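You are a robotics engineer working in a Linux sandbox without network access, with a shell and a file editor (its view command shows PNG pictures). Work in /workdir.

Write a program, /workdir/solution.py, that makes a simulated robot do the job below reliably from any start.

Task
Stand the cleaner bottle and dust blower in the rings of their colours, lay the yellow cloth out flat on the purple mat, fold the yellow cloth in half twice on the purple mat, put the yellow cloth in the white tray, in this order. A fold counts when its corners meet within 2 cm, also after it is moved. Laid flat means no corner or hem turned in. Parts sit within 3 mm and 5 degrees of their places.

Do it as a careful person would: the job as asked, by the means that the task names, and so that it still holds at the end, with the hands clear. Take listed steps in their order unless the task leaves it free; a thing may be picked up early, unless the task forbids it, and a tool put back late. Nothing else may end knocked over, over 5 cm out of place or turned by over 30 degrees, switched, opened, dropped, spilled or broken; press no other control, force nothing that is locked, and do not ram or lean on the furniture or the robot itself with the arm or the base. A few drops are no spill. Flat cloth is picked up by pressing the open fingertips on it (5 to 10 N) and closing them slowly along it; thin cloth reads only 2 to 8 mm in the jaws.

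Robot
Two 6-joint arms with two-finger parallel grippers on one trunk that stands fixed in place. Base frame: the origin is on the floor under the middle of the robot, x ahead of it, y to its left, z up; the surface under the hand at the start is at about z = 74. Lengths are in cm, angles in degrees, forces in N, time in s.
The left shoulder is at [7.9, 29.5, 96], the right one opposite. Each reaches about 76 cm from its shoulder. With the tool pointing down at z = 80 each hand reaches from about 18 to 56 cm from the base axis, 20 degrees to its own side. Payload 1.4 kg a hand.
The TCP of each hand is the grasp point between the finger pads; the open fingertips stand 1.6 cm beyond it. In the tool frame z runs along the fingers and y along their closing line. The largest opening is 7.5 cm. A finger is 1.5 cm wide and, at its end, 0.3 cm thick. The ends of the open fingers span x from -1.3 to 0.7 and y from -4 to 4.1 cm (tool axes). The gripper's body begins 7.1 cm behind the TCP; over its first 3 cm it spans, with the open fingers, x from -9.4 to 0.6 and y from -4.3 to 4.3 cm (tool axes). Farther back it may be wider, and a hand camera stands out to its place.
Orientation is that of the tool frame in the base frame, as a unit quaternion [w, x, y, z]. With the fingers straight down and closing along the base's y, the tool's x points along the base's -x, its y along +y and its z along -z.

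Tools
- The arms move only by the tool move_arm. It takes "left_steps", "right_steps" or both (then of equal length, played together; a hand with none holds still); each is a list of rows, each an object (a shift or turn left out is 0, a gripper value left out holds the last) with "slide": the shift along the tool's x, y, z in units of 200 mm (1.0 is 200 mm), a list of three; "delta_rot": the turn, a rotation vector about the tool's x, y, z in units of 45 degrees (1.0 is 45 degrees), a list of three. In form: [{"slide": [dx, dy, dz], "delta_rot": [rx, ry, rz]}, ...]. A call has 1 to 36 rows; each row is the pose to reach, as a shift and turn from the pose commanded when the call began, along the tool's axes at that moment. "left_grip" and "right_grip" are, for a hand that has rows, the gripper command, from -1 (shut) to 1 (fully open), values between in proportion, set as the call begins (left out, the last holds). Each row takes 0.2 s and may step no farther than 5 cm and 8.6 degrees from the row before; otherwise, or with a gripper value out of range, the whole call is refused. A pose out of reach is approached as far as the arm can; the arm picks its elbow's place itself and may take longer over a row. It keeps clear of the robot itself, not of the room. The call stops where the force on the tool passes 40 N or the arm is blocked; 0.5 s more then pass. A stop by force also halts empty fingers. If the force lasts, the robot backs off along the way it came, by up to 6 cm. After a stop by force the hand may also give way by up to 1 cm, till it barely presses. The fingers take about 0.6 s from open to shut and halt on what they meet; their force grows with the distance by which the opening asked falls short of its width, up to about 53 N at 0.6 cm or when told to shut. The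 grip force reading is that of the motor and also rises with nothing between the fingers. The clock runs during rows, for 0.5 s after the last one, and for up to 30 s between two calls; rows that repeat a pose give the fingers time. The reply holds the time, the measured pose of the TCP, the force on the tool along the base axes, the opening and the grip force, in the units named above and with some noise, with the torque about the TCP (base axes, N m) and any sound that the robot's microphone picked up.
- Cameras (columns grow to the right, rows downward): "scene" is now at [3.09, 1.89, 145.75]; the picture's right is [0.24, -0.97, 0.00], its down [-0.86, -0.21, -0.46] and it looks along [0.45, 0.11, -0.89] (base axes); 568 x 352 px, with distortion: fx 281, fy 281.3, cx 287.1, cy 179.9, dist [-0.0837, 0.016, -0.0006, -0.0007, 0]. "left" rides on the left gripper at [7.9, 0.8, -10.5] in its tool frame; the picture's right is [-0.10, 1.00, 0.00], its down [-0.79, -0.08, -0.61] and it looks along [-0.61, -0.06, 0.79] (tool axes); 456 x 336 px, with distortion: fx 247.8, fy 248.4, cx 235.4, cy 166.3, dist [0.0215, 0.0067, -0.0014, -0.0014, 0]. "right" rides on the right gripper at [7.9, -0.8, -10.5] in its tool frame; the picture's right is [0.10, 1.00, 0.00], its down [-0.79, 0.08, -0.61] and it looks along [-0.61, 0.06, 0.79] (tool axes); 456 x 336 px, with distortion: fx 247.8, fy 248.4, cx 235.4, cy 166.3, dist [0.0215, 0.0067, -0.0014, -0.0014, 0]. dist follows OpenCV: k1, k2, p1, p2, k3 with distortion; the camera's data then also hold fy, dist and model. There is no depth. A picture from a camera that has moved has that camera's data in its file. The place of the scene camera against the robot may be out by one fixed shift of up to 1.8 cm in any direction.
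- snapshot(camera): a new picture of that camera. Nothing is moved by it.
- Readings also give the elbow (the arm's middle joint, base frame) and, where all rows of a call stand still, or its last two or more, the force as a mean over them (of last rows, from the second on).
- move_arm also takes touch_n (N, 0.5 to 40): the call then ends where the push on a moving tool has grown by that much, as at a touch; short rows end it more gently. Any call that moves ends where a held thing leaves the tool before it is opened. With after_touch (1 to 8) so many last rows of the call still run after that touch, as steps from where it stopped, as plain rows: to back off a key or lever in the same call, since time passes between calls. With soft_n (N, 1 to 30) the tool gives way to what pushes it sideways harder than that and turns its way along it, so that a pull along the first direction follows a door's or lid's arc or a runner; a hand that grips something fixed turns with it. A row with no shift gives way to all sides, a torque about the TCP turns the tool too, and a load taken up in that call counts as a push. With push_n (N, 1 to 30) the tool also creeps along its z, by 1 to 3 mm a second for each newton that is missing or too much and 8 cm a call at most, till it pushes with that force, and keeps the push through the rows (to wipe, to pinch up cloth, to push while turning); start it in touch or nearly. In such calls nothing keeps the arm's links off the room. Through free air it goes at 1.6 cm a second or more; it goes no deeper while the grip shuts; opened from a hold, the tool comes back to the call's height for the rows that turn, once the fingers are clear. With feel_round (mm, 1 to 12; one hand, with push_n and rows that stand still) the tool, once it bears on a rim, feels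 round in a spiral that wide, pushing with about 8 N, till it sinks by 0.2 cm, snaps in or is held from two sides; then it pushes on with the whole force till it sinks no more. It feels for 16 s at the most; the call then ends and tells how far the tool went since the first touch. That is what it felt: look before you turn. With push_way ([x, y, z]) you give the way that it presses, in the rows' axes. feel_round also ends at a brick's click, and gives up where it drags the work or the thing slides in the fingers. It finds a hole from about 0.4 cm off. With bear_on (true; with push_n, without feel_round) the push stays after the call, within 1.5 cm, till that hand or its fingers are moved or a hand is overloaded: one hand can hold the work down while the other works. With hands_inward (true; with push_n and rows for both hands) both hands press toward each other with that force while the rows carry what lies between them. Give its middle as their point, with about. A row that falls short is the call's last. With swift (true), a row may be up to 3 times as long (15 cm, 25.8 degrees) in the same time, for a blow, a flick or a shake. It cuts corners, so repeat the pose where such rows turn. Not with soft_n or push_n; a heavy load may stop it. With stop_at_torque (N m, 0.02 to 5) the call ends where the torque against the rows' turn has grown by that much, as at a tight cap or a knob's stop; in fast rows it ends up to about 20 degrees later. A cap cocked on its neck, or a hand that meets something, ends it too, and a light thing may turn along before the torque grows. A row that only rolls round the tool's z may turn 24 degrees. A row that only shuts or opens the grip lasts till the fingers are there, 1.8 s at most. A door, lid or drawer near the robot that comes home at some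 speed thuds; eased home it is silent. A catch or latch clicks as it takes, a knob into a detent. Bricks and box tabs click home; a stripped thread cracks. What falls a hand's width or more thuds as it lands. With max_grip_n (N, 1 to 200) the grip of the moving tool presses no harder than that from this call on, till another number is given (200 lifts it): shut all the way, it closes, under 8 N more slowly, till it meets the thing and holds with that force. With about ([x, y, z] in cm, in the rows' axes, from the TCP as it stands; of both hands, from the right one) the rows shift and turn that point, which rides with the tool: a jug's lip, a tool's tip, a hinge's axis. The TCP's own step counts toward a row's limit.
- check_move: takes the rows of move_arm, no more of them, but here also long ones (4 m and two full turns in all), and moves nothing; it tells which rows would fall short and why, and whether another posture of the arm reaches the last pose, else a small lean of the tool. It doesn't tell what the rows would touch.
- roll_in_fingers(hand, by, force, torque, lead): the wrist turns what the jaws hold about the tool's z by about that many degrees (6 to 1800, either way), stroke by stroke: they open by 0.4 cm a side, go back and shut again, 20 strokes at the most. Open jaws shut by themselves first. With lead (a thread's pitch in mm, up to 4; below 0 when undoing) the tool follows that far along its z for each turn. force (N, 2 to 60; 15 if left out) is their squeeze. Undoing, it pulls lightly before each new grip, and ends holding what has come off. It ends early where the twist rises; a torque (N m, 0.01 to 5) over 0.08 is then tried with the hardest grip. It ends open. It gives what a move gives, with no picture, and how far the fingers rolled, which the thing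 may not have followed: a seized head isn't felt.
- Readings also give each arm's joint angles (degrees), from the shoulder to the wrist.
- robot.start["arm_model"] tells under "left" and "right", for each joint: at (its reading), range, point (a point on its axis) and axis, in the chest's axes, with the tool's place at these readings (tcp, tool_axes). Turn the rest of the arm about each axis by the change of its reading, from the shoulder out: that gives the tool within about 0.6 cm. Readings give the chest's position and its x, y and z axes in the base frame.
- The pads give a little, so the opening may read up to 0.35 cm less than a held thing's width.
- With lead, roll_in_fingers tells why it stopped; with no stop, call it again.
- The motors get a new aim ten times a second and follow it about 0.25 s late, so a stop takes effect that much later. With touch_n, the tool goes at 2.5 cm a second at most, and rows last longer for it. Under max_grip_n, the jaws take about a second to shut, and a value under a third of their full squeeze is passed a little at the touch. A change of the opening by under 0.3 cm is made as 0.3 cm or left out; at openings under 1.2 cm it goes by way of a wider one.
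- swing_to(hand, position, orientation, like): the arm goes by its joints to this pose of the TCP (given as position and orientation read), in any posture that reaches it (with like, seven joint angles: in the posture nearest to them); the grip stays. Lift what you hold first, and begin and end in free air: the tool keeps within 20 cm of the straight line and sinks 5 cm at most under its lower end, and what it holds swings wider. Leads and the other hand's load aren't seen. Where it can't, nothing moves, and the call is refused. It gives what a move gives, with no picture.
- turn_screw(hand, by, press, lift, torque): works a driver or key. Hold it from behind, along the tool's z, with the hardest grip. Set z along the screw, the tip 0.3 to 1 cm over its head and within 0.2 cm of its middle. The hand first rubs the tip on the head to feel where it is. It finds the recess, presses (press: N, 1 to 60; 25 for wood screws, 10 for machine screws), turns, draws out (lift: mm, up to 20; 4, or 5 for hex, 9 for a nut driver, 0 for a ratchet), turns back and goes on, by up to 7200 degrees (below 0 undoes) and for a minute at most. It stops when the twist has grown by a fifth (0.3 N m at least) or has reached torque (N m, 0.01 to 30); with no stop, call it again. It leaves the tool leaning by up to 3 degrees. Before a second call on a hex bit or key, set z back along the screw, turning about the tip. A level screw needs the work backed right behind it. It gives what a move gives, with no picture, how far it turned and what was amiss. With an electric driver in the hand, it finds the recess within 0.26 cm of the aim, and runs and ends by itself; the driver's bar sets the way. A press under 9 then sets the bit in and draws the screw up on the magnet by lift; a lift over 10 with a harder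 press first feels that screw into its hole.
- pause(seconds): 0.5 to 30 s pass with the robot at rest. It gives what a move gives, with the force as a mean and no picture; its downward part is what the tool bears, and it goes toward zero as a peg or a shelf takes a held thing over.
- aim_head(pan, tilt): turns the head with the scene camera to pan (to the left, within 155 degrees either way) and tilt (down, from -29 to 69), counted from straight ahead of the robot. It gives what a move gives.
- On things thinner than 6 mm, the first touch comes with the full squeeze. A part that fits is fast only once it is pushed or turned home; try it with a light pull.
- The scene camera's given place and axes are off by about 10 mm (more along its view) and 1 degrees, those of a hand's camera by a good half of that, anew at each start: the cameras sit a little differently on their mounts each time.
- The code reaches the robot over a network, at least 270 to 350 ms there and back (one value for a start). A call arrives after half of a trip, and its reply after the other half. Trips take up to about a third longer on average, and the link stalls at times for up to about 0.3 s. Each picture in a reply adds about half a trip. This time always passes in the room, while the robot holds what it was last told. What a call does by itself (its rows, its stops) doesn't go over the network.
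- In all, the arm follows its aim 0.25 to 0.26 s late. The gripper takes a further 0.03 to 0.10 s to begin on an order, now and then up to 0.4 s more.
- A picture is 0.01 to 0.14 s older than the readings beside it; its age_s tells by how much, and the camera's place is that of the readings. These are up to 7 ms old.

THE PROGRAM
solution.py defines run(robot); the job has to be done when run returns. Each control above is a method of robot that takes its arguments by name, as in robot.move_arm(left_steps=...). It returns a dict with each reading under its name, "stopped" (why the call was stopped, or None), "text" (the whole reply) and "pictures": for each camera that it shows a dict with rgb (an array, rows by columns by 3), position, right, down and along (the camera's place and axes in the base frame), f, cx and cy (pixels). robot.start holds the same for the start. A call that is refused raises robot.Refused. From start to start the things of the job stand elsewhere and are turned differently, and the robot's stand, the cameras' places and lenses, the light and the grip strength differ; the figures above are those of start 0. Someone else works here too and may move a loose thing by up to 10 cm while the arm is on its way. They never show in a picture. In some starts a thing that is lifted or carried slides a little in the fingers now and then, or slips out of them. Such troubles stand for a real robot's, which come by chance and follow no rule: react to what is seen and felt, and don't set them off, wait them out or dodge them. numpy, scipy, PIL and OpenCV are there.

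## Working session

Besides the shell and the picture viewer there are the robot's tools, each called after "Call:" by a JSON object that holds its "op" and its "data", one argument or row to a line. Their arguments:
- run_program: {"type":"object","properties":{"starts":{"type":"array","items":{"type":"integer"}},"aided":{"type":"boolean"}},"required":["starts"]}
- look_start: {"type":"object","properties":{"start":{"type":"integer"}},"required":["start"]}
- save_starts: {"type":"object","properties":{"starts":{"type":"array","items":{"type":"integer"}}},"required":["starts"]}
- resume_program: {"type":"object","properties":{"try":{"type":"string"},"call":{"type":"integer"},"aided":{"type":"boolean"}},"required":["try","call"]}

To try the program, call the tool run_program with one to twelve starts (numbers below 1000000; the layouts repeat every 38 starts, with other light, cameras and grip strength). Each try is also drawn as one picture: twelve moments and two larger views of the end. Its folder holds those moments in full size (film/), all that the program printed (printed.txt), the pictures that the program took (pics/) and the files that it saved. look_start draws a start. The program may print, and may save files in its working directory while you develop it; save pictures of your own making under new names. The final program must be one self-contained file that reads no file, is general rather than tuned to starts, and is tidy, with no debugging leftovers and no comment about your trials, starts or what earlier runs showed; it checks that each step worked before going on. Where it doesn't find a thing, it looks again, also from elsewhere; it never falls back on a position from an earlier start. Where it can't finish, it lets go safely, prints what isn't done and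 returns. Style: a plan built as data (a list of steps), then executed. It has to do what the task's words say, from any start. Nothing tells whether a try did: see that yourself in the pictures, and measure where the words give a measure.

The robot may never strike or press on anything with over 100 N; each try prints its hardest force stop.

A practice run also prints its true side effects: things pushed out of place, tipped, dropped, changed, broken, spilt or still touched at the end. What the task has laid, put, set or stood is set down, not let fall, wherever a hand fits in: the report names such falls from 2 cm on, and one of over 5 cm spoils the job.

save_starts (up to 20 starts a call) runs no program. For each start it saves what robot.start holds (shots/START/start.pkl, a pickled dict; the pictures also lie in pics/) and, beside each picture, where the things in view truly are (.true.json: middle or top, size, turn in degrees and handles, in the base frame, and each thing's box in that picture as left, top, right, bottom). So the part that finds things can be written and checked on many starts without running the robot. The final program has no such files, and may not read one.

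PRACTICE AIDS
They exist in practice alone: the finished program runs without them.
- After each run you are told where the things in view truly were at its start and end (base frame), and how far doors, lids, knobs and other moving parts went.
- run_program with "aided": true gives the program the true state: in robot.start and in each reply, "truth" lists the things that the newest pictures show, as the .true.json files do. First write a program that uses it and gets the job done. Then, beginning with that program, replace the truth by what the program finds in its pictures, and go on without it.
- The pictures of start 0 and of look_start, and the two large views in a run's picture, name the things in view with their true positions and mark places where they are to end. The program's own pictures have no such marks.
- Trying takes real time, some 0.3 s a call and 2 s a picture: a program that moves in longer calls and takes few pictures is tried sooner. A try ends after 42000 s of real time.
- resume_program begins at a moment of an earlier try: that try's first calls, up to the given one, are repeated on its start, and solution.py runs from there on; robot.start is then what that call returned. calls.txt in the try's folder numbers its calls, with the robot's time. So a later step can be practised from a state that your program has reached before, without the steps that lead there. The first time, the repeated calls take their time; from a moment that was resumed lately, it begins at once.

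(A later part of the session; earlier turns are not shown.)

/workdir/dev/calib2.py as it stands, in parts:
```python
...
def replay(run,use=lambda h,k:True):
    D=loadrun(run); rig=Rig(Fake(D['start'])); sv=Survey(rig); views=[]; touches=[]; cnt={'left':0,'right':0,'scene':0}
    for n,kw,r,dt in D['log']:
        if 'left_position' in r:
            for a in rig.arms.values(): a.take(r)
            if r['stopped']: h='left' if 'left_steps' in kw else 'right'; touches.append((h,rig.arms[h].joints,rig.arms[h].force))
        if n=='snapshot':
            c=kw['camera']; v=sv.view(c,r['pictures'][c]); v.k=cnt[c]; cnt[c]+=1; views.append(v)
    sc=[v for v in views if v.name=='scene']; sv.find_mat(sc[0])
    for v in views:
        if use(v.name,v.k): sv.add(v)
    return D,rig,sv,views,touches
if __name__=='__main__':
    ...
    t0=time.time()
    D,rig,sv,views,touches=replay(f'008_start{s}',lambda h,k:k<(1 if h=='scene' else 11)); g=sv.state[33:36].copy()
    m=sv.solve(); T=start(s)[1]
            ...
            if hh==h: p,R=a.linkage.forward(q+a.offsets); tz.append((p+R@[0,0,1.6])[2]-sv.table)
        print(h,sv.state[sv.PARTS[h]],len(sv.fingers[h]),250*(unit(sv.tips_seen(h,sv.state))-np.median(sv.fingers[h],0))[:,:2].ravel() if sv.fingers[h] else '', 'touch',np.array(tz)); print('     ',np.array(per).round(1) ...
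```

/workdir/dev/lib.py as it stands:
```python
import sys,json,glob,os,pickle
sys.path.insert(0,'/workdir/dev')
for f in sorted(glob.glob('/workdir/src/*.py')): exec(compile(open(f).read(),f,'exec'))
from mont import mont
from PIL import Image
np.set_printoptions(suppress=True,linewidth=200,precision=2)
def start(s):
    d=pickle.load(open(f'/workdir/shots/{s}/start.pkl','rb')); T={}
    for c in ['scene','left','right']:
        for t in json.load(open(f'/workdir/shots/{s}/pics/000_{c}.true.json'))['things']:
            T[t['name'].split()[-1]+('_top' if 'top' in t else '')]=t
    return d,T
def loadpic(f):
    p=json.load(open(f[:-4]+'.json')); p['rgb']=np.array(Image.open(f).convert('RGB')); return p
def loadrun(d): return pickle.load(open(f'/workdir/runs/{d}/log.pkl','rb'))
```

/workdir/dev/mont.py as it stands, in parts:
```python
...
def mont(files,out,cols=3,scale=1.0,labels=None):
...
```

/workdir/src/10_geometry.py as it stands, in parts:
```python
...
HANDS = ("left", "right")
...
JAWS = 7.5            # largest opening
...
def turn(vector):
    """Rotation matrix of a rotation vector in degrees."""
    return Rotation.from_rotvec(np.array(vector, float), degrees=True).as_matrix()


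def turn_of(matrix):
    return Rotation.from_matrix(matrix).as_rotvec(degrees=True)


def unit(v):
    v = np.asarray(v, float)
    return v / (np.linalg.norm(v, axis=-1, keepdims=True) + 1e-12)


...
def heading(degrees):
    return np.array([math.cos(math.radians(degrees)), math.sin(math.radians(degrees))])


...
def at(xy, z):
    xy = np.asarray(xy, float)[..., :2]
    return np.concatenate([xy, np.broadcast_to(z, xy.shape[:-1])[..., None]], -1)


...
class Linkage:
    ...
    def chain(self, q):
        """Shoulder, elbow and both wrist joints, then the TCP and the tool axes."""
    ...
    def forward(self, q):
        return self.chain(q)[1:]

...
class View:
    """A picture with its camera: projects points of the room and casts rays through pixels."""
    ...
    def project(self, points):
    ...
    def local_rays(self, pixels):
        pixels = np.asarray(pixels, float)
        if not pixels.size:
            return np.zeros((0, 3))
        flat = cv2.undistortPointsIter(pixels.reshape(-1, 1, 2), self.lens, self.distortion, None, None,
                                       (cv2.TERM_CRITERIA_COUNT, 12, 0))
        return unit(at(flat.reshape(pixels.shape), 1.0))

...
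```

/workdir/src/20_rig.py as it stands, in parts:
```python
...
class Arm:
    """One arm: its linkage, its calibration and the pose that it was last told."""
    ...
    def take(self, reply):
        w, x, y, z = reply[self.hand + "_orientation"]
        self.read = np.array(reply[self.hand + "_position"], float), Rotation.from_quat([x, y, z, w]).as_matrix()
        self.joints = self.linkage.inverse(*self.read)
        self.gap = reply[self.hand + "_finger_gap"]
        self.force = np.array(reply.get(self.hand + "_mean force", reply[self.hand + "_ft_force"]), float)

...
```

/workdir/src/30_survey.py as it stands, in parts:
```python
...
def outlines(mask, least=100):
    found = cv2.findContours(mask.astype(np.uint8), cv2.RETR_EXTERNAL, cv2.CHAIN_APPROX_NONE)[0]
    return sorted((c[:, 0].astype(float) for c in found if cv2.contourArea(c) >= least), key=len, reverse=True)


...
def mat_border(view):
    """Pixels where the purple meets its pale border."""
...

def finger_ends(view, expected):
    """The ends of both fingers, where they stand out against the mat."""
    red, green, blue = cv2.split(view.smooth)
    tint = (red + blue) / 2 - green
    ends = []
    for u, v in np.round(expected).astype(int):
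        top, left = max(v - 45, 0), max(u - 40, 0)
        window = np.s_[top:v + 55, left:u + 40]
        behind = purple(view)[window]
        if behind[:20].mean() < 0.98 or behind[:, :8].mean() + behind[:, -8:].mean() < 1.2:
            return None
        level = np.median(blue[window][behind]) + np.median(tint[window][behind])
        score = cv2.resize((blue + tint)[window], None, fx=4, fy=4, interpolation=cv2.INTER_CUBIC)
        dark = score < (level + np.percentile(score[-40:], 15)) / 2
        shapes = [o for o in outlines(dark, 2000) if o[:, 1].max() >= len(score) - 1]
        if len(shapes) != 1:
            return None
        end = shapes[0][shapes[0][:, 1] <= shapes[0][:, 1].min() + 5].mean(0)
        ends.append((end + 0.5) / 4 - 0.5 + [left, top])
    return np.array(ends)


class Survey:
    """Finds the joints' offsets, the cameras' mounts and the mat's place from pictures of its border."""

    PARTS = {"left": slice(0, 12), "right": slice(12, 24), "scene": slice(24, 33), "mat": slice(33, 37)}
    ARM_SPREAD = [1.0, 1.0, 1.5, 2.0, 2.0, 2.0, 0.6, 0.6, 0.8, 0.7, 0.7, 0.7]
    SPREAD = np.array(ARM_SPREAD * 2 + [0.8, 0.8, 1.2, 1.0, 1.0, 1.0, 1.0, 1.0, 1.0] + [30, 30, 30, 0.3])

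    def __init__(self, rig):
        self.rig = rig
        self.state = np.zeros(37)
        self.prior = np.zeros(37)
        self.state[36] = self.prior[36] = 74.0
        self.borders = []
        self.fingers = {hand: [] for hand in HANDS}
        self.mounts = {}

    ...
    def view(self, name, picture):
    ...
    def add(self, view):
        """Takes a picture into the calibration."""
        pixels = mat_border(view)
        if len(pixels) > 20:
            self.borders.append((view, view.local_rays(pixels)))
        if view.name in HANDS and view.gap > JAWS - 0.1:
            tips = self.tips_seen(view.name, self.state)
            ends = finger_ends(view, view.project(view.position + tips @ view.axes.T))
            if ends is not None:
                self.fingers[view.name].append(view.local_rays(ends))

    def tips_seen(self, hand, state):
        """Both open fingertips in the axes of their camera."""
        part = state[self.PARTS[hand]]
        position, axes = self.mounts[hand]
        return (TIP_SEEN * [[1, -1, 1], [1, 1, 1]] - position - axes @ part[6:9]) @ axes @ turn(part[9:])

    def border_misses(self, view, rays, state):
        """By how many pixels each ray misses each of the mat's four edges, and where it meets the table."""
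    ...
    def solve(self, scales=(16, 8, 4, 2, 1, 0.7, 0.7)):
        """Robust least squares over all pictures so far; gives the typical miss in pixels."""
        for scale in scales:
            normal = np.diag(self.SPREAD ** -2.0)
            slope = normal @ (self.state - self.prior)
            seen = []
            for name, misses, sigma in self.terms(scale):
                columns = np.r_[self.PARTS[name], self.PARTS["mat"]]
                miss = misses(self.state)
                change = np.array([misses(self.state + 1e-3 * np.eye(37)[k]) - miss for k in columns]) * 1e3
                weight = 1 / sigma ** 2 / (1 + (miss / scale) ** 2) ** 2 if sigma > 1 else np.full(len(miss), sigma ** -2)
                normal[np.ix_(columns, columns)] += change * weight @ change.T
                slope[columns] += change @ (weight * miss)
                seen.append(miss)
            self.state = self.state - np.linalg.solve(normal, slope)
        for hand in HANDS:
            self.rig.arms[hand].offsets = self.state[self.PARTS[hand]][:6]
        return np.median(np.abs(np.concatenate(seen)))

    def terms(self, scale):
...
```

View /workdir/view/a.png

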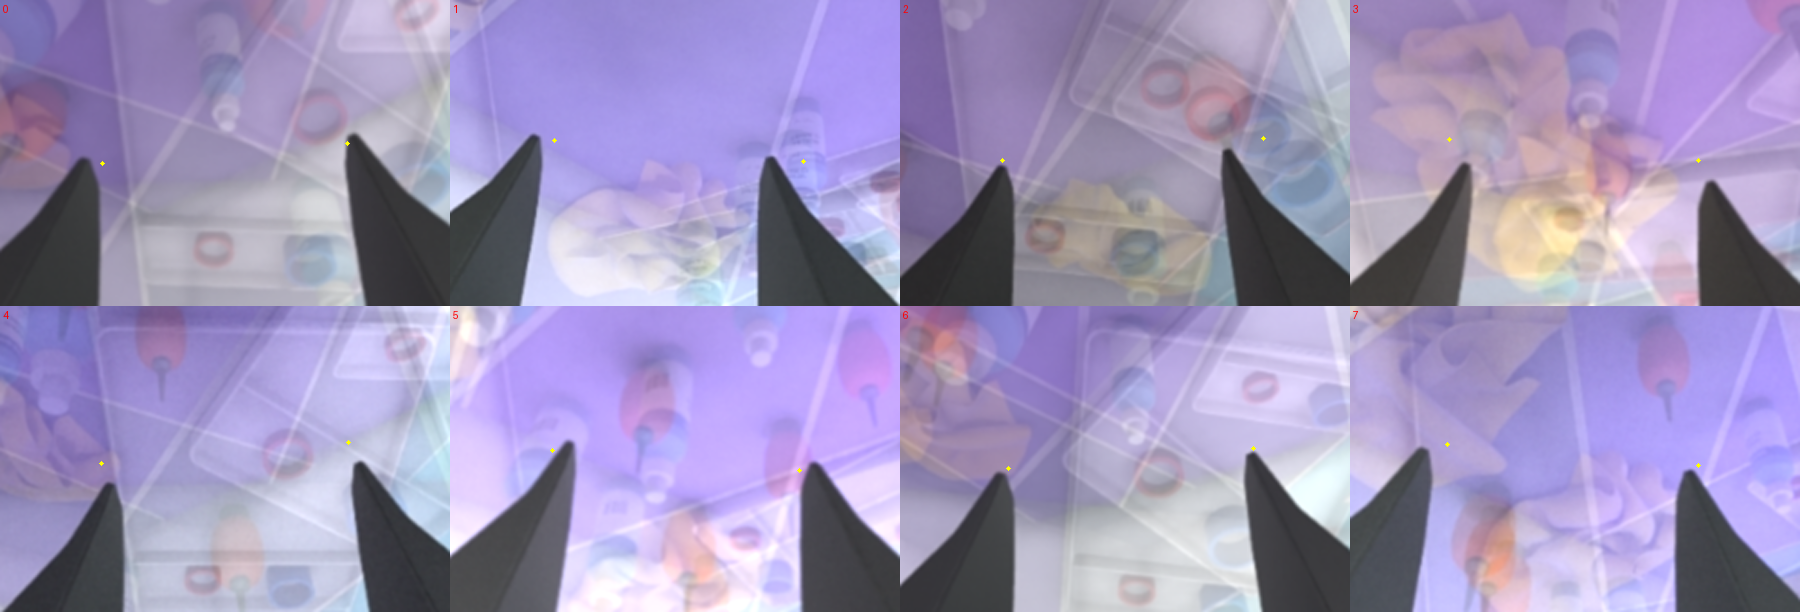

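```bash
cd /workdir; cat > dev/t.py <<'EOF'
__name__='x'
exec(open('dev/calib2.py').read())
for s in (1,4):
    D,rig,sv,views,touches=replay(f'008_start{s}',lambda h,k:k<1)
    for h in HANDS[:1]:
        for v in [v for v in views if v.name==h][:14]:
            print(s,h,(v.given[0]-v.tool[0])@v.tool[1],turn_of(v.tool[1].T@v.given[1]))
for s in range(10):
    d,T=start(s); o=[]
    for h in HANDS:
        a=Arm(h,d); v=View(d['pictures'][h]); o+=[(v.given[0]-a.read[0])@a.read[1],v.focal]
    print(s,*o,d['pictures']['scene']['f'])
EOF
python3 dev/t.py
```

```text
1 left [ 7.52  0.56 -9.86] [-28.49 -31.31  91.76]
1 left [ 7.59  0.63 -9.87] [-28.52 -31.34  91.79]
1 left [ 7.42  0.57 -9.84] [-28.42 -31.43  91.81]
1 left [ 7.4   0.56 -9.85] [-28.54 -31.37  91.75]
1 left [ 7.35  0.61 -9.85] [-28.42 -31.39  91.86]
1 left [ 7.59  0.62 -9.92] [-28.39 -31.46  91.82]
1 left [ 7.56  0.63 -9.92] [-28.54 -31.47  91.75]
1 left [ 7.48  0.56 -9.88] [-28.45 -31.4   91.8 ]
1 left [ 7.53  0.6  -9.93] [-28.47 -31.35  91.75]
1 left [ 7.36  0.59 -9.85] [-28.48 -31.35  91.75]
1 left [ 7.36  0.55 -9.82] [-28.54 -31.36  91.87]
1 left [ 7.51  0.59 -9.87] [-28.42 -31.41  91.8 ]
1 left [ 7.31  0.6  -9.84] [-28.39 -31.21  91.79]
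1 left [ 7.33  0.6  -9.82] [-28.44 -31.29  91.73]
4 left [  8.06   0.68 -10.49] [-28.55 -31.44  91.79]
4 left [  8.09   0.78 -10.51] [-28.53 -31.39  91.72]
4 left [  7.92   0.57 -10.48] [-28.45 -31.21  91.77]
4 left [  7.93   0.6  -10.53] [-28.43 -31.2   91.8 ]
4 left [  7.9    0.6  -10.46] [-28.43 -31.28  91.78]
4 left [  8.05   0.68 -10.56] [-28.49 -31.33  91.73]
4 left [  7.98   0.59 -10.48] [-28.48 -31.25  91.72]
4 left [  8.02   0.63 -10.48] [-28.48 -31.32  91.75]
4 left [  7.86   0.58 -10.41] [-28.43 -31.21  91.8 ]
4 left [  8.09   0.69 -10.5 ] [-28.54 -31.31  91.84]
4 left [  7.93   0.58 -10.43] [-28.51 -31.36  91.76]
4 left [  8.1    0.73 -10.52] [-28.52 -31.36  91.72]
4 left [  8.08   0.72 -10.53] [-28.49 -31.24  91.8 ]
4 left [  8.09   0.72 -10.49] [-28.53 -31.18  91.74]
0 [  8.03   0.81 -10.48] 247.8 [  7.86  -0.8  -10.38] 247.8 281.0
1 [ 7.49  0.57 -9.86] 247.8 [  7.85  -0.72 -10.33] 247.8 247.6
2 [  7.79   0.89 -10.49] 247.8 [  7.99  -0.82 -10.37] 247.8 285.4
3 [  7.9    0.95 -10.48] 247.8 [  7.94  -0.81 -10.36] 247.8 295.3
4 [  8.05   0.61 -10.44] 247.8 [  7.85  -0.74 -10.36] 247.8 246.2
5 [  7.77   0.8  -10.48] 247.8 [  8.11  -0.77 -10.29] 247.8 284.9
6 [  7.95   0.93 -10.44] 247.8 [  7.96  -0.84 -10.39] 247.8 269.9
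7 [  8.07   0.83 -10.46] 247.8 [  7.87  -0.82 -10.36] 247.8 282.0
8 [  8.04   0.63 -10.46] 247.8 [  7.83  -0.74 -10.36] 247.8 280.9
9 [  7.76   0.75 -10.45] 247.8 [  7.99  -0.74 -10.36] 247.8 292.2
```

```bash
cd /workdir; python3 - <<'EOF'
import re
s=open('src/30_survey.py').read()
a=s.index('def finger_ends'); b=s.index('class Survey')
s=s[:a]+'''def finger_ends(views):
    """The ends of both open fingers, which stay dark while the room behind them changes."""
    light = np.mean([view.value for view in views], 0)
    floor = np.percentile(light[230:], 30)
    mask = cv2.morphologyEx((light < (floor + np.median(light[60:200])) / 2).astype(np.uint8), cv2.MORPH_OPEN, np.ones((3, 3)))
    count, labels, stats, _ = cv2.connectedComponentsWithStats(mask[:235])
    fingers = sorted((k for k in range(1, count) if stats[k, 1] + stats[k, 3] == 235), key=lambda k: -stats[k, 4])[:2]
    ends = []
    for k in sorted(fingers, key=lambda k: stats[k, 0]):
        v = stats[k, 1]
        u = int(np.flatnonzero(labels[v] == k).mean())
        if not (90 < v < 200 and 100 < u < 370):
            return None
        patch = cv2.resize(light[v - 8:v + 16, u - 12:u + 12], None, fx=4, fy=4, interpolation=cv2.INTER_CUBIC)
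        shape = outlines(patch < (np.median(patch[:16]) + np.percentile(patch[-24:], 10)) / 2)
        if not shape:
            return None
        ends.append((shape[0][shape[0][:, 1] <= shape[0][:, 1].min() + 5].mean(0) + 0.5) / 4 - 0.5 + [u - 12, v - 8])
    return np.array(ends) if len(ends) == 2 else None


'''+s[b:]
s=s.replace('''        if view.name in HANDS and view.gap > JAWS - 0.1:
            tips = self.tips_seen(view.name, self.state)
            ends = finger_ends(view, view.project(view.position + tips @ view.axes.T))
            if ends is not None:
                self.fingers[view.name].append(view.local_rays(ends))
''','''
    def add_fingers(self, views):
        """Takes the fingertips of one hand into the calibration, from several of its pictures."""
        ends = finger_ends(views)
        if ends is not None:
            self.fingers[views[0].name] = views[0].local_rays(ends)
''')
s=s.replace("self.fingers = {hand: [] for hand in HANDS}","self.fingers = {}")
s=s.replace('''        for hand in HANDS:
            if self.fingers[hand]:
                rays = np.median(self.fingers[hand], 0)
                yield hand,''','''        for hand, rays in self.fingers.items():
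            yield hand,''')
open('src/30_survey.py','w').write(s)
s=open('dev/calib2.py').read()
s=s.replace("    return D,rig","    for h in HANDS: sv.add_fingers([v for v in views if v.name==h][:8])\n    return D,rig")
s=s.replace("len(sv.fingers[h]),250*(unit(sv.tips_seen(h,sv.state))-np.median(sv.fingers[h],0))[:,:2].ravel() if sv.fingers[h] else ''","250*(unit(sv.tips_seen(h,sv.state))-sv.fingers[h])[:,:2].ravel() if h in sv.fingers else 'NOFINGER'")
open('dev/calib2.py','w').write(s)
EOF
cat > dev/t.py <<'EOF'
__name__='x'
exec(open('dev/calib2.py').read())
orig=Survey.camera
def alt(self,view,state):
    if view.name=='scene': return orig(self,view,state)
    part=state[self.PARTS[view.name]]; p,R=self.rig.arms[view.name].linkage.forward(view.joints+part[:6]); mp,mR=self.mounts[view.name]
    return p+R@(mp+mR@part[6:9]),R@mR@turn(part[9:])
for name,f in (('given',orig),('fk',alt)):
  Survey.camera=f; out=[]; tips=[]; mounts=[]; tzs=[]
  for s in (7,16,1,17,3,4,11,27):
    D,rig,sv,views,touches=replay(f'008_start{s}',lambda h,k:k<(1 if h=='scene' else 30)); F=dict(sv.fingers); sv.fingers={}
    out.append(sv.solve())
    for h in HANDS:
        part=sv.state[sv.PARTS[h]]; mounts.append(part); mp,mR=sv.mounts[h]; c=mp+mR@part[6:9]; rays=F[h]@(mR@turn(part[9:])).T
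        # tips on a line along y, 7.9 apart
        t=np.linalg.lstsq(np.c_[-rays[0],rays[1]],[0,7.9,0],rcond=None)[0]; P=c+rays*t[:,None]; tips.append(np.r_[P.mean(0),math.degrees((P[1]-P[0])[0]/7.9),math.degrees((P[1]-P[0])[2]/7.9)])
        a=rig.arms[h]
        tzs.append([(lambda p,R:(p+R@[0,0,1.6])[2]-sv.table)(*a.linkage.forward(q+a.offsets)) for hh,q,_ in touches if hh==h])
  print(name,np.array(out),np.mean(out)); print(np.c_[tips,tzs]); print(np.mean(tips,0),np.std(tips,0)); print(np.mean(mounts,0),np.std(mounts,0))
EOF
python3 dev/t.py
```

```text
given [0.34 0.4  0.89 0.45 0.71 0.39 0.37 0.46] 0.5027626942754599
[[ 0.83 -0.03  1.    0.03  0.02 -0.32 -0.49 -0.38]
 [ 0.66  0.11  1.41 -0.12 -0.08 -0.04 -0.02  0.18]
 [ 0.43 -0.75  0.96 -0.37 -0.24 -0.22  0.4  -0.27]
 [ 0.9  -0.1   1.76 -0.66 -0.37  0.37  0.35  0.25]
 [ 0.54 -0.04  1.67 -0.08 -0.05  0.61  0.66  0.39]
 [ 0.34  0.22  1.13  0.33  0.23  0.07  0.12 -0.09]
 [ 0.13 -0.01  0.98  0.    0.   -0.04 -0.23 -0.17]
 [ 0.63  0.21  1.45 -0.03 -0.02 -0.04 -0.02  0.05]
 [ 0.43  0.21  1.48  0.21  0.13  0.4   1.16  0.43]
 [ 0.75  0.01  1.36 -0.31 -0.2   0.04  0.1   0.27]
 [ 0.79 -0.33  1.16  0.24  0.16 -0.3  -0.05 -0.14]
 [ 0.74 -0.47  1.21 -0.15 -0.1   0.38  0.18  0.39]
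 [ 0.59  0.11  1.27  0.05  0.03  0.19 -0.03 -0.09]
 [ 0.72  0.02  1.3  -0.2  -0.14  0.23  0.23 -0.1 ]
 [ 0.47 -0.1   1.4  -0.04 -0.02  0.09  0.01  0.19]
 [ 0.97 -0.03  1.56 -0.13 -0.08  0.33 -0.05  0.3 ]]
[ 0.62 -0.06  1.32 -0.08 -0.05] [0.21 0.25 0.23 0.24 0.15]
[ 0.1   0.08  0.28  0.87  0.55  0.14  0.11 -0.15 -0.57 -0.23  0.01 -0.08] [0.64 0.27 0.39 1.72 1.35 2.02 0.32 0.24 0.64 0.32 0.3  0.25]
fk [0.37 0.47 1.01 0.46 0.77 0.32 0.39 0.45] 0.5301963641289106
[[ 0.76 -0.05  1.01  0.01  0.01 -0.29 -0.47 -0.35]
 [ 0.74  0.14  1.4  -0.15 -0.09 -0.05 -0.04  0.17]
 [ 0.55 -0.56  0.97 -0.37 -0.24 -0.24  0.4  -0.33]
 [ 0.86  0.04  1.71 -0.63 -0.35  0.33  0.33  0.24]
 [ 0.47 -0.03  1.75 -0.06 -0.04  0.67  0.72  0.45]
 [ 0.41  0.2   1.07  0.36  0.25  0.03  0.05 -0.15]
 [ 0.22 -0.06  0.95 -0.03 -0.02 -0.04 -0.23 -0.16]
 [ 0.53  0.23  1.44 -0.03 -0.02 -0.04 -0.03  0.04]
 [ 0.46  0.14  1.49  0.19  0.12  0.44  1.19  0.48]
 [ 0.74 -0.01  1.37 -0.26 -0.16  0.04  0.11  0.27]
 [ 0.65 -0.35  1.16  0.23  0.16 -0.31 -0.06 -0.16]
 [ 0.82 -0.47  1.13 -0.09 -0.06  0.3   0.11  0.31]
 [ 0.65 -0.07  1.39  0.04  0.02  0.31  0.06  0.01]
 [ 0.7   0.11  1.15 -0.07 -0.05  0.14  0.13 -0.18]
 [ 0.65 -0.08  1.28 -0.04 -0.02  0.09 -0.    0.19]
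 [ 0.91  0.04  1.5  -0.14 -0.08  0.27 -0.1   0.24]]
[ 0.63 -0.05  1.3  -0.06 -0.04] [0.18 0.22 0.24 0.23 0.14]
[ 0.07  0.1   0.3   0.85  0.56  0.13  0.13 -0.15 -0.59 -0.25 -0.   -0.09] [0.62 0.27 0.4  1.68 1.36 2.   0.34 0.22 0.63 0.3  0.29 0.24]
```

```bash
cd /workdir; cat > dev/t.py <<'EOF'
__name__='x'
exec(open('dev/calib2.py').read())
def study(run,h):
    D,rig,sv,views,touches=replay(run,lambda hh,k:k<(1 if hh=='scene' else 30)); sv.solve()
    L=rig.arms[h].linkage; B=[(v,r) for v,r in sv.borders if v.name==h]
    # direction of last joint motion
    seq=[]; a=Arm(h,D['start']); last=np.zeros(6); q0=a.joints; dirs={}
    for n,kw,r,dt in D['log']:
        if 'left_position' in r:
            a.take(r); d=a.joints-q0; last=np.where(np.abs(d)>1,np.sign(d),last); q0=a.joints; dirs[tuple(a.joints.round(2))]=last
    data=[]
    for v,r in B:
        m,spots=sv.border_misses(v,r,sv.state); e=np.abs(m).argmin(1); ok=np.abs(m).min(1)<6
        if ok.sum()<20: continue
        J,p,R=L.chain(v.joints); out=at(heading(L.sign*v.joints[0]),0)
        cg=[(J[0]+J[1])/2,(J[1]+J[2])/2,J[2],p+R@[-3,0,-11]]; mass=[1.2,1.2,.5,.9]
        tau=[sum(mm*(c-J[k])@out for mm,c in zip(mass[k+(k>1):],cg[k+(k>1):]))/100 for k in range(3)]
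        data.append((v,r[ok][::2],e[ok][::2],np.array(tau),dirs[tuple(v.joints.round(2))]))
    def res(x,use):
        o=[]
        for v,r,e,tau,dr in data:
            dq=x[:6].copy()
            dq[1:4]+=x[12:15]*tau; dq+=x[15:21]*dr
            true=L.forward(v.joints+dq); Rb=turn([x[21],x[22],0]); true=(at(L.base,96)+Rb@(true[0]-at(L.base,96))+[0,0,x[23]],Rb@true[1])
            ch=true[1]@v.tool[1].T; pos,ax=v.given
            pos=true[0]+ch@(pos+ax@x[6:9]-v.tool[0]); ax=ch@ax@turn(x[9:12])
            rr=r*[1+x[24]/100,1+x[24]/100,1]
            fr=turn([0,0,sv.state[35]+x[27]]); og=(pos-sv.state[[33,34,36]]-[x[25],x[26],0])@fr; rr=unit(rr)@ax.T@fr
            N=unit(np.array([[og[2],0,s*(MAT[0]/2+x[28])-og[0]] for s in (1,-1)]+[[0,og[2],s*(MAT[1]/2+x[29])-og[1]] for s in (1,-1)]))
            o.append(np.sum(rr*N[e],1)*248)
        return np.concatenate(o)
    row=[]
    for name,idx in (('base',[]),('mat',[28,29]),('sag',[28,29,12,13,14]),('lash',[28,29]+list(range(15,21))),('tilt',[28,29,21,22]),('focal',[28,29,24]),('all',list(range(12,25))+[28,29])):
        idx=sorted(set(list(range(12))+[23,25,26,27]+idx)); x0=np.zeros(30); x0[:12]=sv.state[sv.PARTS[h]]
        def f(y):
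            x=x0.copy(); x[idx]=y; return np.r_[res(x,0),y*.7]
        s=least_squares(f,x0[idx],loss='cauchy',f_scale=.7,max_nfev=12); x=x0.copy(); x[idx]=s.x
        row.append('%s %.2f'%(name,np.mean(np.minimum(np.abs(res(x,0)),3))))
    print(run,h,*row,'\n     sag',x[12:15],'lash',x[15:21],'tilt',x[21:24],'f',x[24].round(2),'mat',x[28:])
for s in (7,1,3,4,11):
    for h in HANDS: study(f'008_start{s}',h)
EOF
python3 dev/t.py
```

```text
008_start7 left base 0.32 mat 0.29 sag 0.26 lash 0.24 tilt 0.23 focal 0.28 all 0.19 
     sag [ 0.28 -0.31  0.91] lash [-0.05  0.    0.01  0.08 -0.09 -0.03] tilt [-0.21 -0.77 -0.26] f -0.09 mat [0.3  0.06]
008_start7 right base 0.45 mat 0.41 sag 0.41 lash 0.37 tilt 0.35 focal 0.38 all 0.29 
     sag [0.36 0.11 0.31] lash [-0.   -0.04 -0.01 -0.01 -0.08 -0.05] tilt [ 0.3  -0.85 -0.44] f 0.2 mat [ 0.15 -0.11]
008_start1 left base 0.76 mat 0.72 sag 0.70 lash 0.71 tilt 0.71 focal 0.72 all 0.66 
     sag [0.64 1.01 7.08] lash [-0.05 -0.01  0.02 -0.03 -0.06 -0.06] tilt [-0.54 -1.09 -0.74] f -0.24 mat [0.32 0.08]
008_start1 right base 0.68 mat 0.56 sag 0.55 lash 0.52 tilt 0.51 focal 0.56 all 0.43 
     sag [0.73 0.4  0.46] lash [ 0.02 -0.04  0.04  0.02 -0.07 -0.  ] tilt [ 0.04 -0.82 -0.06] f -0.1 mat [ 0.36 -0.02]
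008_start3 left base 0.70 mat 0.65 sag 0.63 lash 0.60 tilt 0.63 focal 0.65 all 0.58 
     sag [ 0.39 -0.8   0.73] lash [-0.03 -0.03 -0.01  0.03 -0.1  -0.01] tilt [ 0.08 -0.43  0.2 ] f -0.53 mat [ 0.65 -0.02]
008_start3 right base 0.68 mat 0.61 sag 0.59 lash 0.59 tilt 0.54 focal 0.61 all 0.51 
     sag [ 0.19  0.21 -0.15] lash [-0.02 -0.01  0.01 -0.   -0.06 -0.05] tilt [ 0.03 -0.89 -0.43] f -0.33 mat [ 0.3  -0.07]
008_start4 left base 0.35 mat 0.34 sag 0.30 lash 0.29 tilt 0.25 focal 0.33 all 0.23 
     sag [0.32 0.03 0.03] lash [-0.04 -0.01 -0.03  0.   -0.03  0.03] tilt [ 0.2  -0.52 -0.11] f 0.16 mat [ 0.19 -0.1 ]
008_start4 right base 0.53 mat 0.49 sag 0.44 lash 0.42 tilt 0.35 focal 0.49 all 0.25 
     sag [0.36 1.63 4.1 ] lash [-0.05 -0.06  0.03  0.01 -0.05 -0.12] tilt [-0.34 -0.7  -0.08] f 0.53 mat [0.51 0.09]
008_start11 left base 0.41 mat 0.38 sag 0.34 lash 0.35 tilt 0.35 focal 0.36 all 0.30 
     sag [ 0.66 -1.1   0.86] lash [-0.01 -0.24 -0.03 -0.23 -0.07 -0.08] tilt [ 0.39 -0.75 -0.67] f 0.01 mat [-0.04 -0.27]
008_start11 right base 0.50 mat 0.45 sag 0.42 lash 0.44 tilt 0.31 focal 0.45 all 0.28 
     sag [0.17 1.57 0.03] lash [ 0.02  0.   -0.01 -0.03 -0.03 -0.05] tilt [-0.45 -0.98  0.37] f 0.42 mat [ 0.36 -0.09]
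```

```bash
cd /workdir; cat > dev/t.py <<'EOF'
__name__='x'
exec(open('dev/calib2.py').read())
ims=[]
for s,h,ks in ((1,'left',(1,4,6,7,11,12)),(3,'right',(1,9,11,12,13,15))):
    D,rig,sv,views,touches=replay(f'008_start{s}',lambda hh,k:k<(1 if hh=='scene' else 30)); sv.solve()
    for v in [v for v in views if v.name==h and v.k in ks]:
        px=mat_border(v); m,_=sv.border_misses(v,v.local_rays(px),sv.state); e=np.abs(m).argmin(1); r=m[np.arange(len(m)),e]
        im=v.rgb.copy()
        for p,x in zip(px,r): cv2.circle(im,(int(p[0]),int(p[1])),1,(0,255,0) if abs(x)<.7 else (255,255,0) if abs(x)<2 else (255,0,0),-1)
        ims.append(im)
mont(ims,'view/a.png',4)
EOF
python3 dev/t.py
```

```text
(no output)
```

View /workdir/view/a.png

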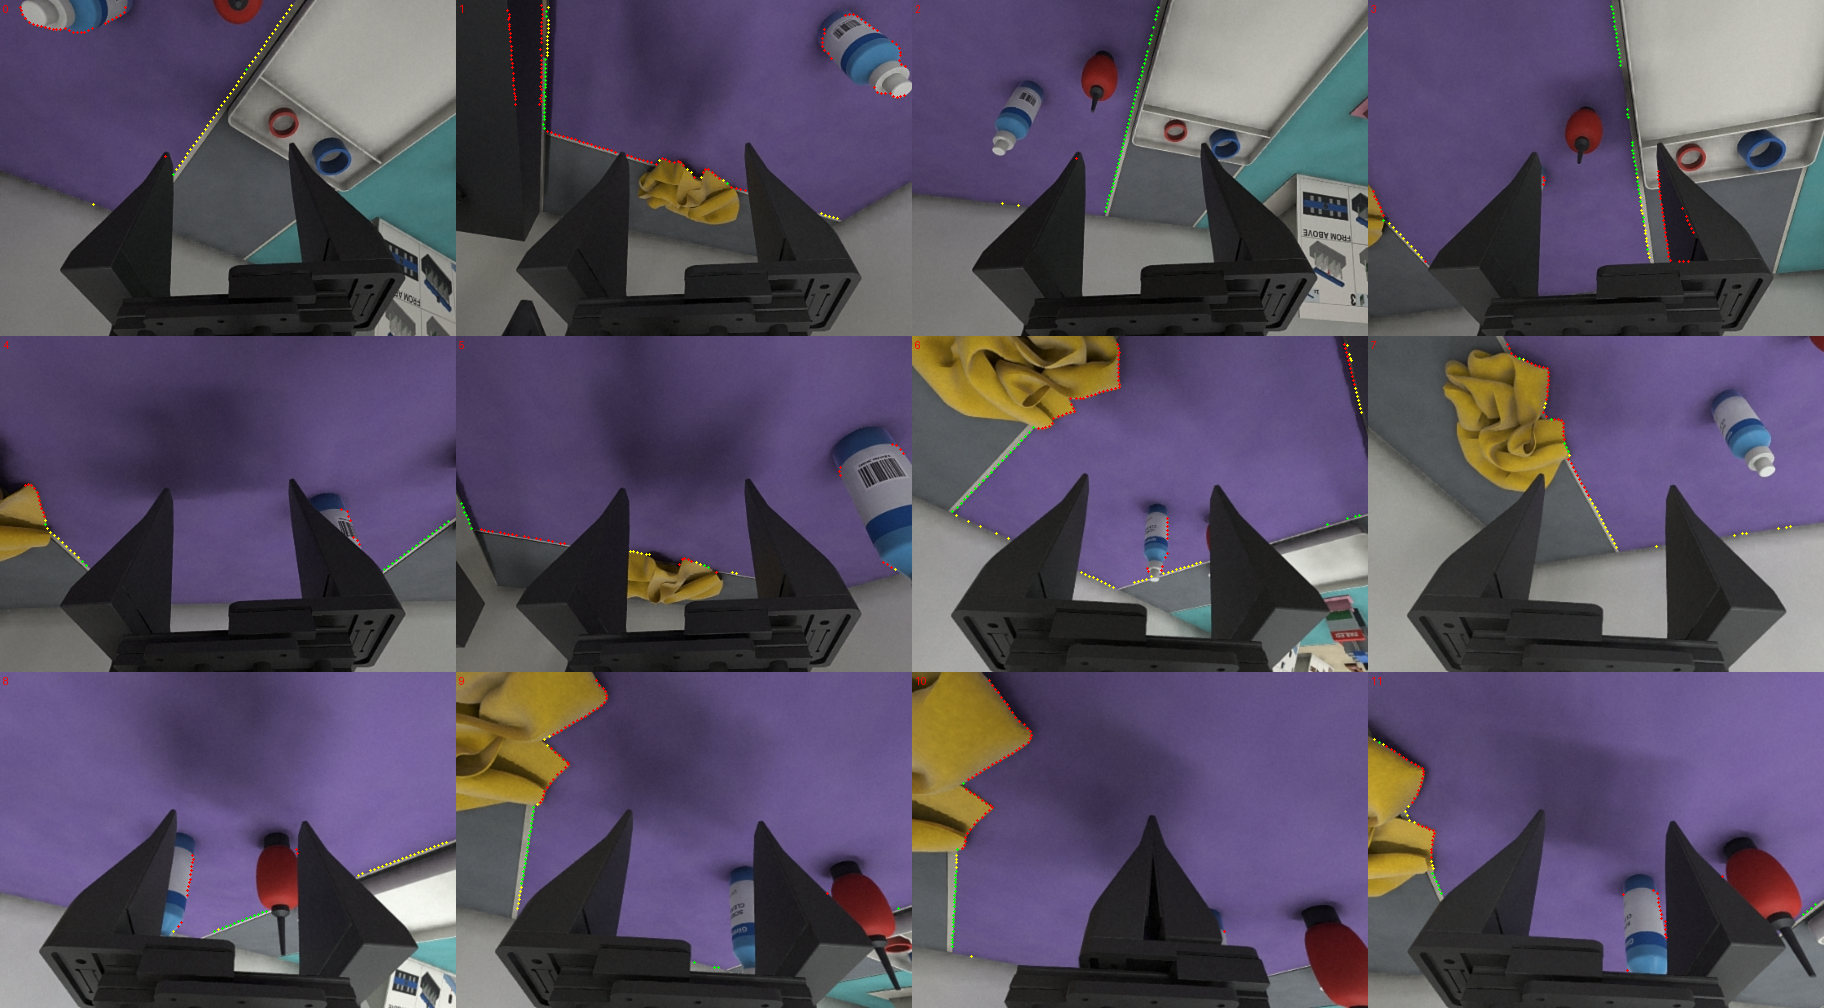

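```bash
cd /workdir && ls && ls src dev runs && wc -l src/* dev/* && cat src/10_geometry.py
```

```text
dev
pics
runs
shots
solution.py
src
start0
view
dev:
base.py
calib.py
calib2.py
cam.py
e1.py
e2.py
e3.py
e4.py
hooks.py
kin.py
lib.py
mont.py
t.py

runs:
002_start1
005_start0
006_start0
007_start1
007_start16
007_start17
007_start7
008_start1
008_start11
008_start16
008_start17
008_start27
008_start3
008_start4
008_start7

src:
10_geometry.py
20_rig.py
30_survey.py
  177 src/10_geometry.py
  101 src/20_rig.py
  201 src/30_survey.py
   64 dev/base.py
   70 dev/calib.py
   30 dev/calib2.py
   25 dev/cam.py
   38 dev/e1.py
   27 dev/e2.py
   15 dev/e3.py
   35 dev/e4.py
   18 dev/hooks.py
   27 dev/kin.py
   15 dev/lib.py
   15 dev/mont.py
   11 dev/t.py
  869 total
import math

import cv2
import numpy as np
from scipy.ndimage import map_coordinates
from scipy.optimize import least_squares
from scipy.spatial.transform import Rotation

HANDS = ("left", "right")
UP = np.array([0.0, 0.0, 1.0])
FINGERS_DOWN = np.diag([-1.0, 1.0, -1.0])
TIP = 1.6             # the fingertips stand this far beyond the TCP
JAWS = 7.5            # largest opening


class Trouble(Exception):
    """A step cannot be finished."""


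# ---------------------------------------------------------------- geometry

def turn(vector):
    """Rotation matrix of a rotation vector in degrees."""
    return Rotation.from_rotvec(np.array(vector, float), degrees=True).as_matrix()


def turn_of(matrix):
    return Rotation.from_matrix(matrix).as_rotvec(degrees=True)


def unit(v):
    v = np.asarray(v, float)
    return v / (np.linalg.norm(v, axis=-1, keepdims=True) + 1e-12)


def length(v):
    return np.linalg.norm(v, axis=-1)


def heading(degrees):
    return np.array([math.cos(math.radians(degrees)), math.sin(math.radians(degrees))])


def bearing(v):
    return math.degrees(math.atan2(v[1], v[0]))


def wrap(degrees, period=360.0):
    return (degrees + period / 2) % period - period / 2


def left_of(v):
    v = np.asarray(v, float)
    return np.stack([-v[..., 1], v[..., 0]], -1)


def at(xy, z):
    xy = np.asarray(xy, float)[..., :2]
    return np.concatenate([xy, np.broadcast_to(z, xy.shape[:-1])[..., None]], -1)


def facing(yaw, lean=0.0, roll=0.0):
    """Tool axes with the camera looking along yaw and the fingers leaning that way from straight down."""
    return turn([0, 0, yaw]) @ turn([0, -lean, 0]) @ FINGERS_DOWN @ turn([0, 0, roll])


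def other(hand):
    return HANDS[hand == "left"]


class Linkage:
    """Closed-form kinematics of one arm, with its lengths taken from the arm model."""

    JOINTS = [0, 1, 3, 4, 5, 6]

    def __init__(self, model, chest):
        points = np.array(model["point"], float)[self.JOINTS] + chest
        axes = unit(np.array(model["axis"], float)[self.JOINTS])
        self.limits = np.array(model["range"], float)[self.JOINTS]
        self.base = points[0, :2]
        self.sign = np.sign(axes[0, 2])
        self.shoulder = np.array([length(points[1, :2] - self.base), points[1, 2]])
        self.upper = length(points[2] - points[1])
        self.fore = length(points[3] - points[2])
        reading = np.array(model["at"], float)[self.JOINTS]
        out = at(heading(self.sign * reading[0]), 0)
        forearm = points[3] - points[2]
        self.crook = reading[1] + reading[2] - math.degrees(math.atan2(forearm @ out, forearm[2]))
        wrist = points[4] + axes[4] * ((points[3] - points[4]) @ axes[4])
        self.link = length(wrist - points[3])
        self.wrist = np.array(model["tool_axes"], float) @ (wrist - chest - model["tcp"])

    def chain(self, q):
        """Shoulder, elbow and both wrist joints, then the TCP and the tool axes."""
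        yaw = self.sign * q[0]
        out = at(heading(yaw), 0)
        joints = [at(self.base, self.shoulder[1]) + out * self.shoulder[0]]
        pitch = q[1] + q[2] + q[3]
        for size, angle in ((self.upper, q[1]), (self.fore, q[1] + q[2] - self.crook), (self.link, pitch)):
            joints.append(joints[-1] + size * (out * math.sin(math.radians(angle)) + UP * math.cos(math.radians(angle))))
        first, second, third = turn([[0, 0, yaw], [0, pitch - 180, 0], [self.sign * (90 - q[4]), 0, 0]])
        axes = first @ second @ third @ FINGERS_DOWN @ turn([0, 0, self.sign * q[5]])
        return np.array(joints), joints[-1] - axes @ self.wrist, axes

    def forward(self, q):
        return self.chain(q)[1:]

    def inverse(self, position, axes):
        """Joint angles for a tool pose; a negative elbow angle says that it is too far away."""
        wrist = position + axes @ self.wrist
        yaw = bearing(wrist[:2] - self.base)
        out = at(heading(yaw), 0)
        along = axes[:, 2]
        pitch = math.atan2(along @ out, along[2]) % (2 * math.pi)
        swing = math.degrees(math.asin(np.clip(along[:2] @ left_of(out), -1, 1)))
        r = length(wrist[:2] - self.base) - self.shoulder[0] - self.link * math.sin(pitch)
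        z = wrist[2] - self.shoulder[1] - self.link * math.cos(pitch)
        cosine = (r * r + z * z - self.upper ** 2 - self.fore ** 2) / (2 * self.upper * self.fore)
        bend = math.acos(min(max(cosine, -1), 1))
        shoulder = math.degrees(math.atan2(r, z) - math.atan2(self.fore * math.sin(bend), self.upper + self.fore * math.cos(bend)))
        elbow = math.degrees(bend) + self.crook - 200 * max(cosine - 1, 0)
        back = out * math.cos(pitch) - UP * math.sin(pitch)
        roll = math.degrees(math.atan2(-(back @ axes[:, 1]), back @ axes[:, 0]))
        return np.array([self.sign * yaw, shoulder, elbow, math.degrees(pitch) - shoulder - elbow,
                         90 - self.sign * swing, self.sign * roll])

    def slack(self, q):
        """Degrees left before a joint ends or the elbow is straight."""
        return min((q - self.limits[:, 0]).min(), (self.limits[:, 1] - q).min(), q[2] - self.crook - 12)


class View:
    """A picture with its camera: projects points of the room and casts rays through pixels."""

    def __init__(self, picture):
        self.rgb = np.asarray(picture["rgb"])
        self.given = (np.array(picture["position"], float),
                      Rotation.from_matrix(np.array([picture[k] for k in ("right", "down", "along")], float).T).as_matrix())
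        self.position, self.axes = self.given
        self.focal = picture["f"]
        self.lens = np.array([[picture["f"], 0, picture["cx"]], [0, picture.get("fy", picture["f"]), picture["cy"]], [0, 0, 1.0]])
        self.distortion = np.array(picture.get("dist", np.zeros(5)), float)
        self.smooth = cv2.GaussianBlur(self.rgb.astype(np.float32), (0, 0), 0.7)
        self.hue, self.saturation, self.value = cv2.split(cv2.cvtColor(self.smooth / 255, cv2.COLOR_RGB2HSV))

    def project(self, points):
        local = (np.asarray(points, float) - self.position) @ self.axes
        x, y = np.moveaxis(local[..., :2] / np.maximum(local[..., 2:], 1e-3), -1, 0)
        r2 = np.minimum(x * x + y * y, 2.5)
        k1, k2, p1, p2, k3 = self.distortion
        gain = 1 + r2 * (k1 + r2 * (k2 + r2 * k3))
        u = x * gain + 2 * p1 * x * y + p2 * (r2 + 2 * x * x)
        v = y * gain + p1 * (r2 + 2 * y * y) + 2 * p2 * x * y
        return np.stack([u, v], -1) * self.lens.diagonal()[:2] + self.lens[:2, 2]

    def local_rays(self, pixels):
        pixels = np.asarray(pixels, float)
        if not pixels.size:
            return np.zeros((0, 3))
        flat = cv2.undistortPointsIter(pixels.reshape(-1, 1, 2), self.lens, self.distortion, None, None,
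                                       (cv2.TERM_CRITERIA_COUNT, 12, 0))
        return unit(at(flat.reshape(pixels.shape), 1.0))

    def rays(self, pixels):
        return self.local_rays(pixels) @ self.axes.T

    def on_plane(self, pixels, z):
        rays = self.rays(pixels)
        return self.position + rays * ((z - self.position[2]) / np.minimum(rays[..., 2:], -1e-3))

    def shows(self, pixels, margin=2):
        height, width = self.hue.shape
        return np.all((pixels >= margin) & (pixels <= np.array([width, height]) - 1 - margin), -1)


def sample(image, pixels):
    return map_coordinates(np.asarray(image, np.float32), [pixels[..., 1], pixels[..., 0]], order=1, mode="nearest")
```

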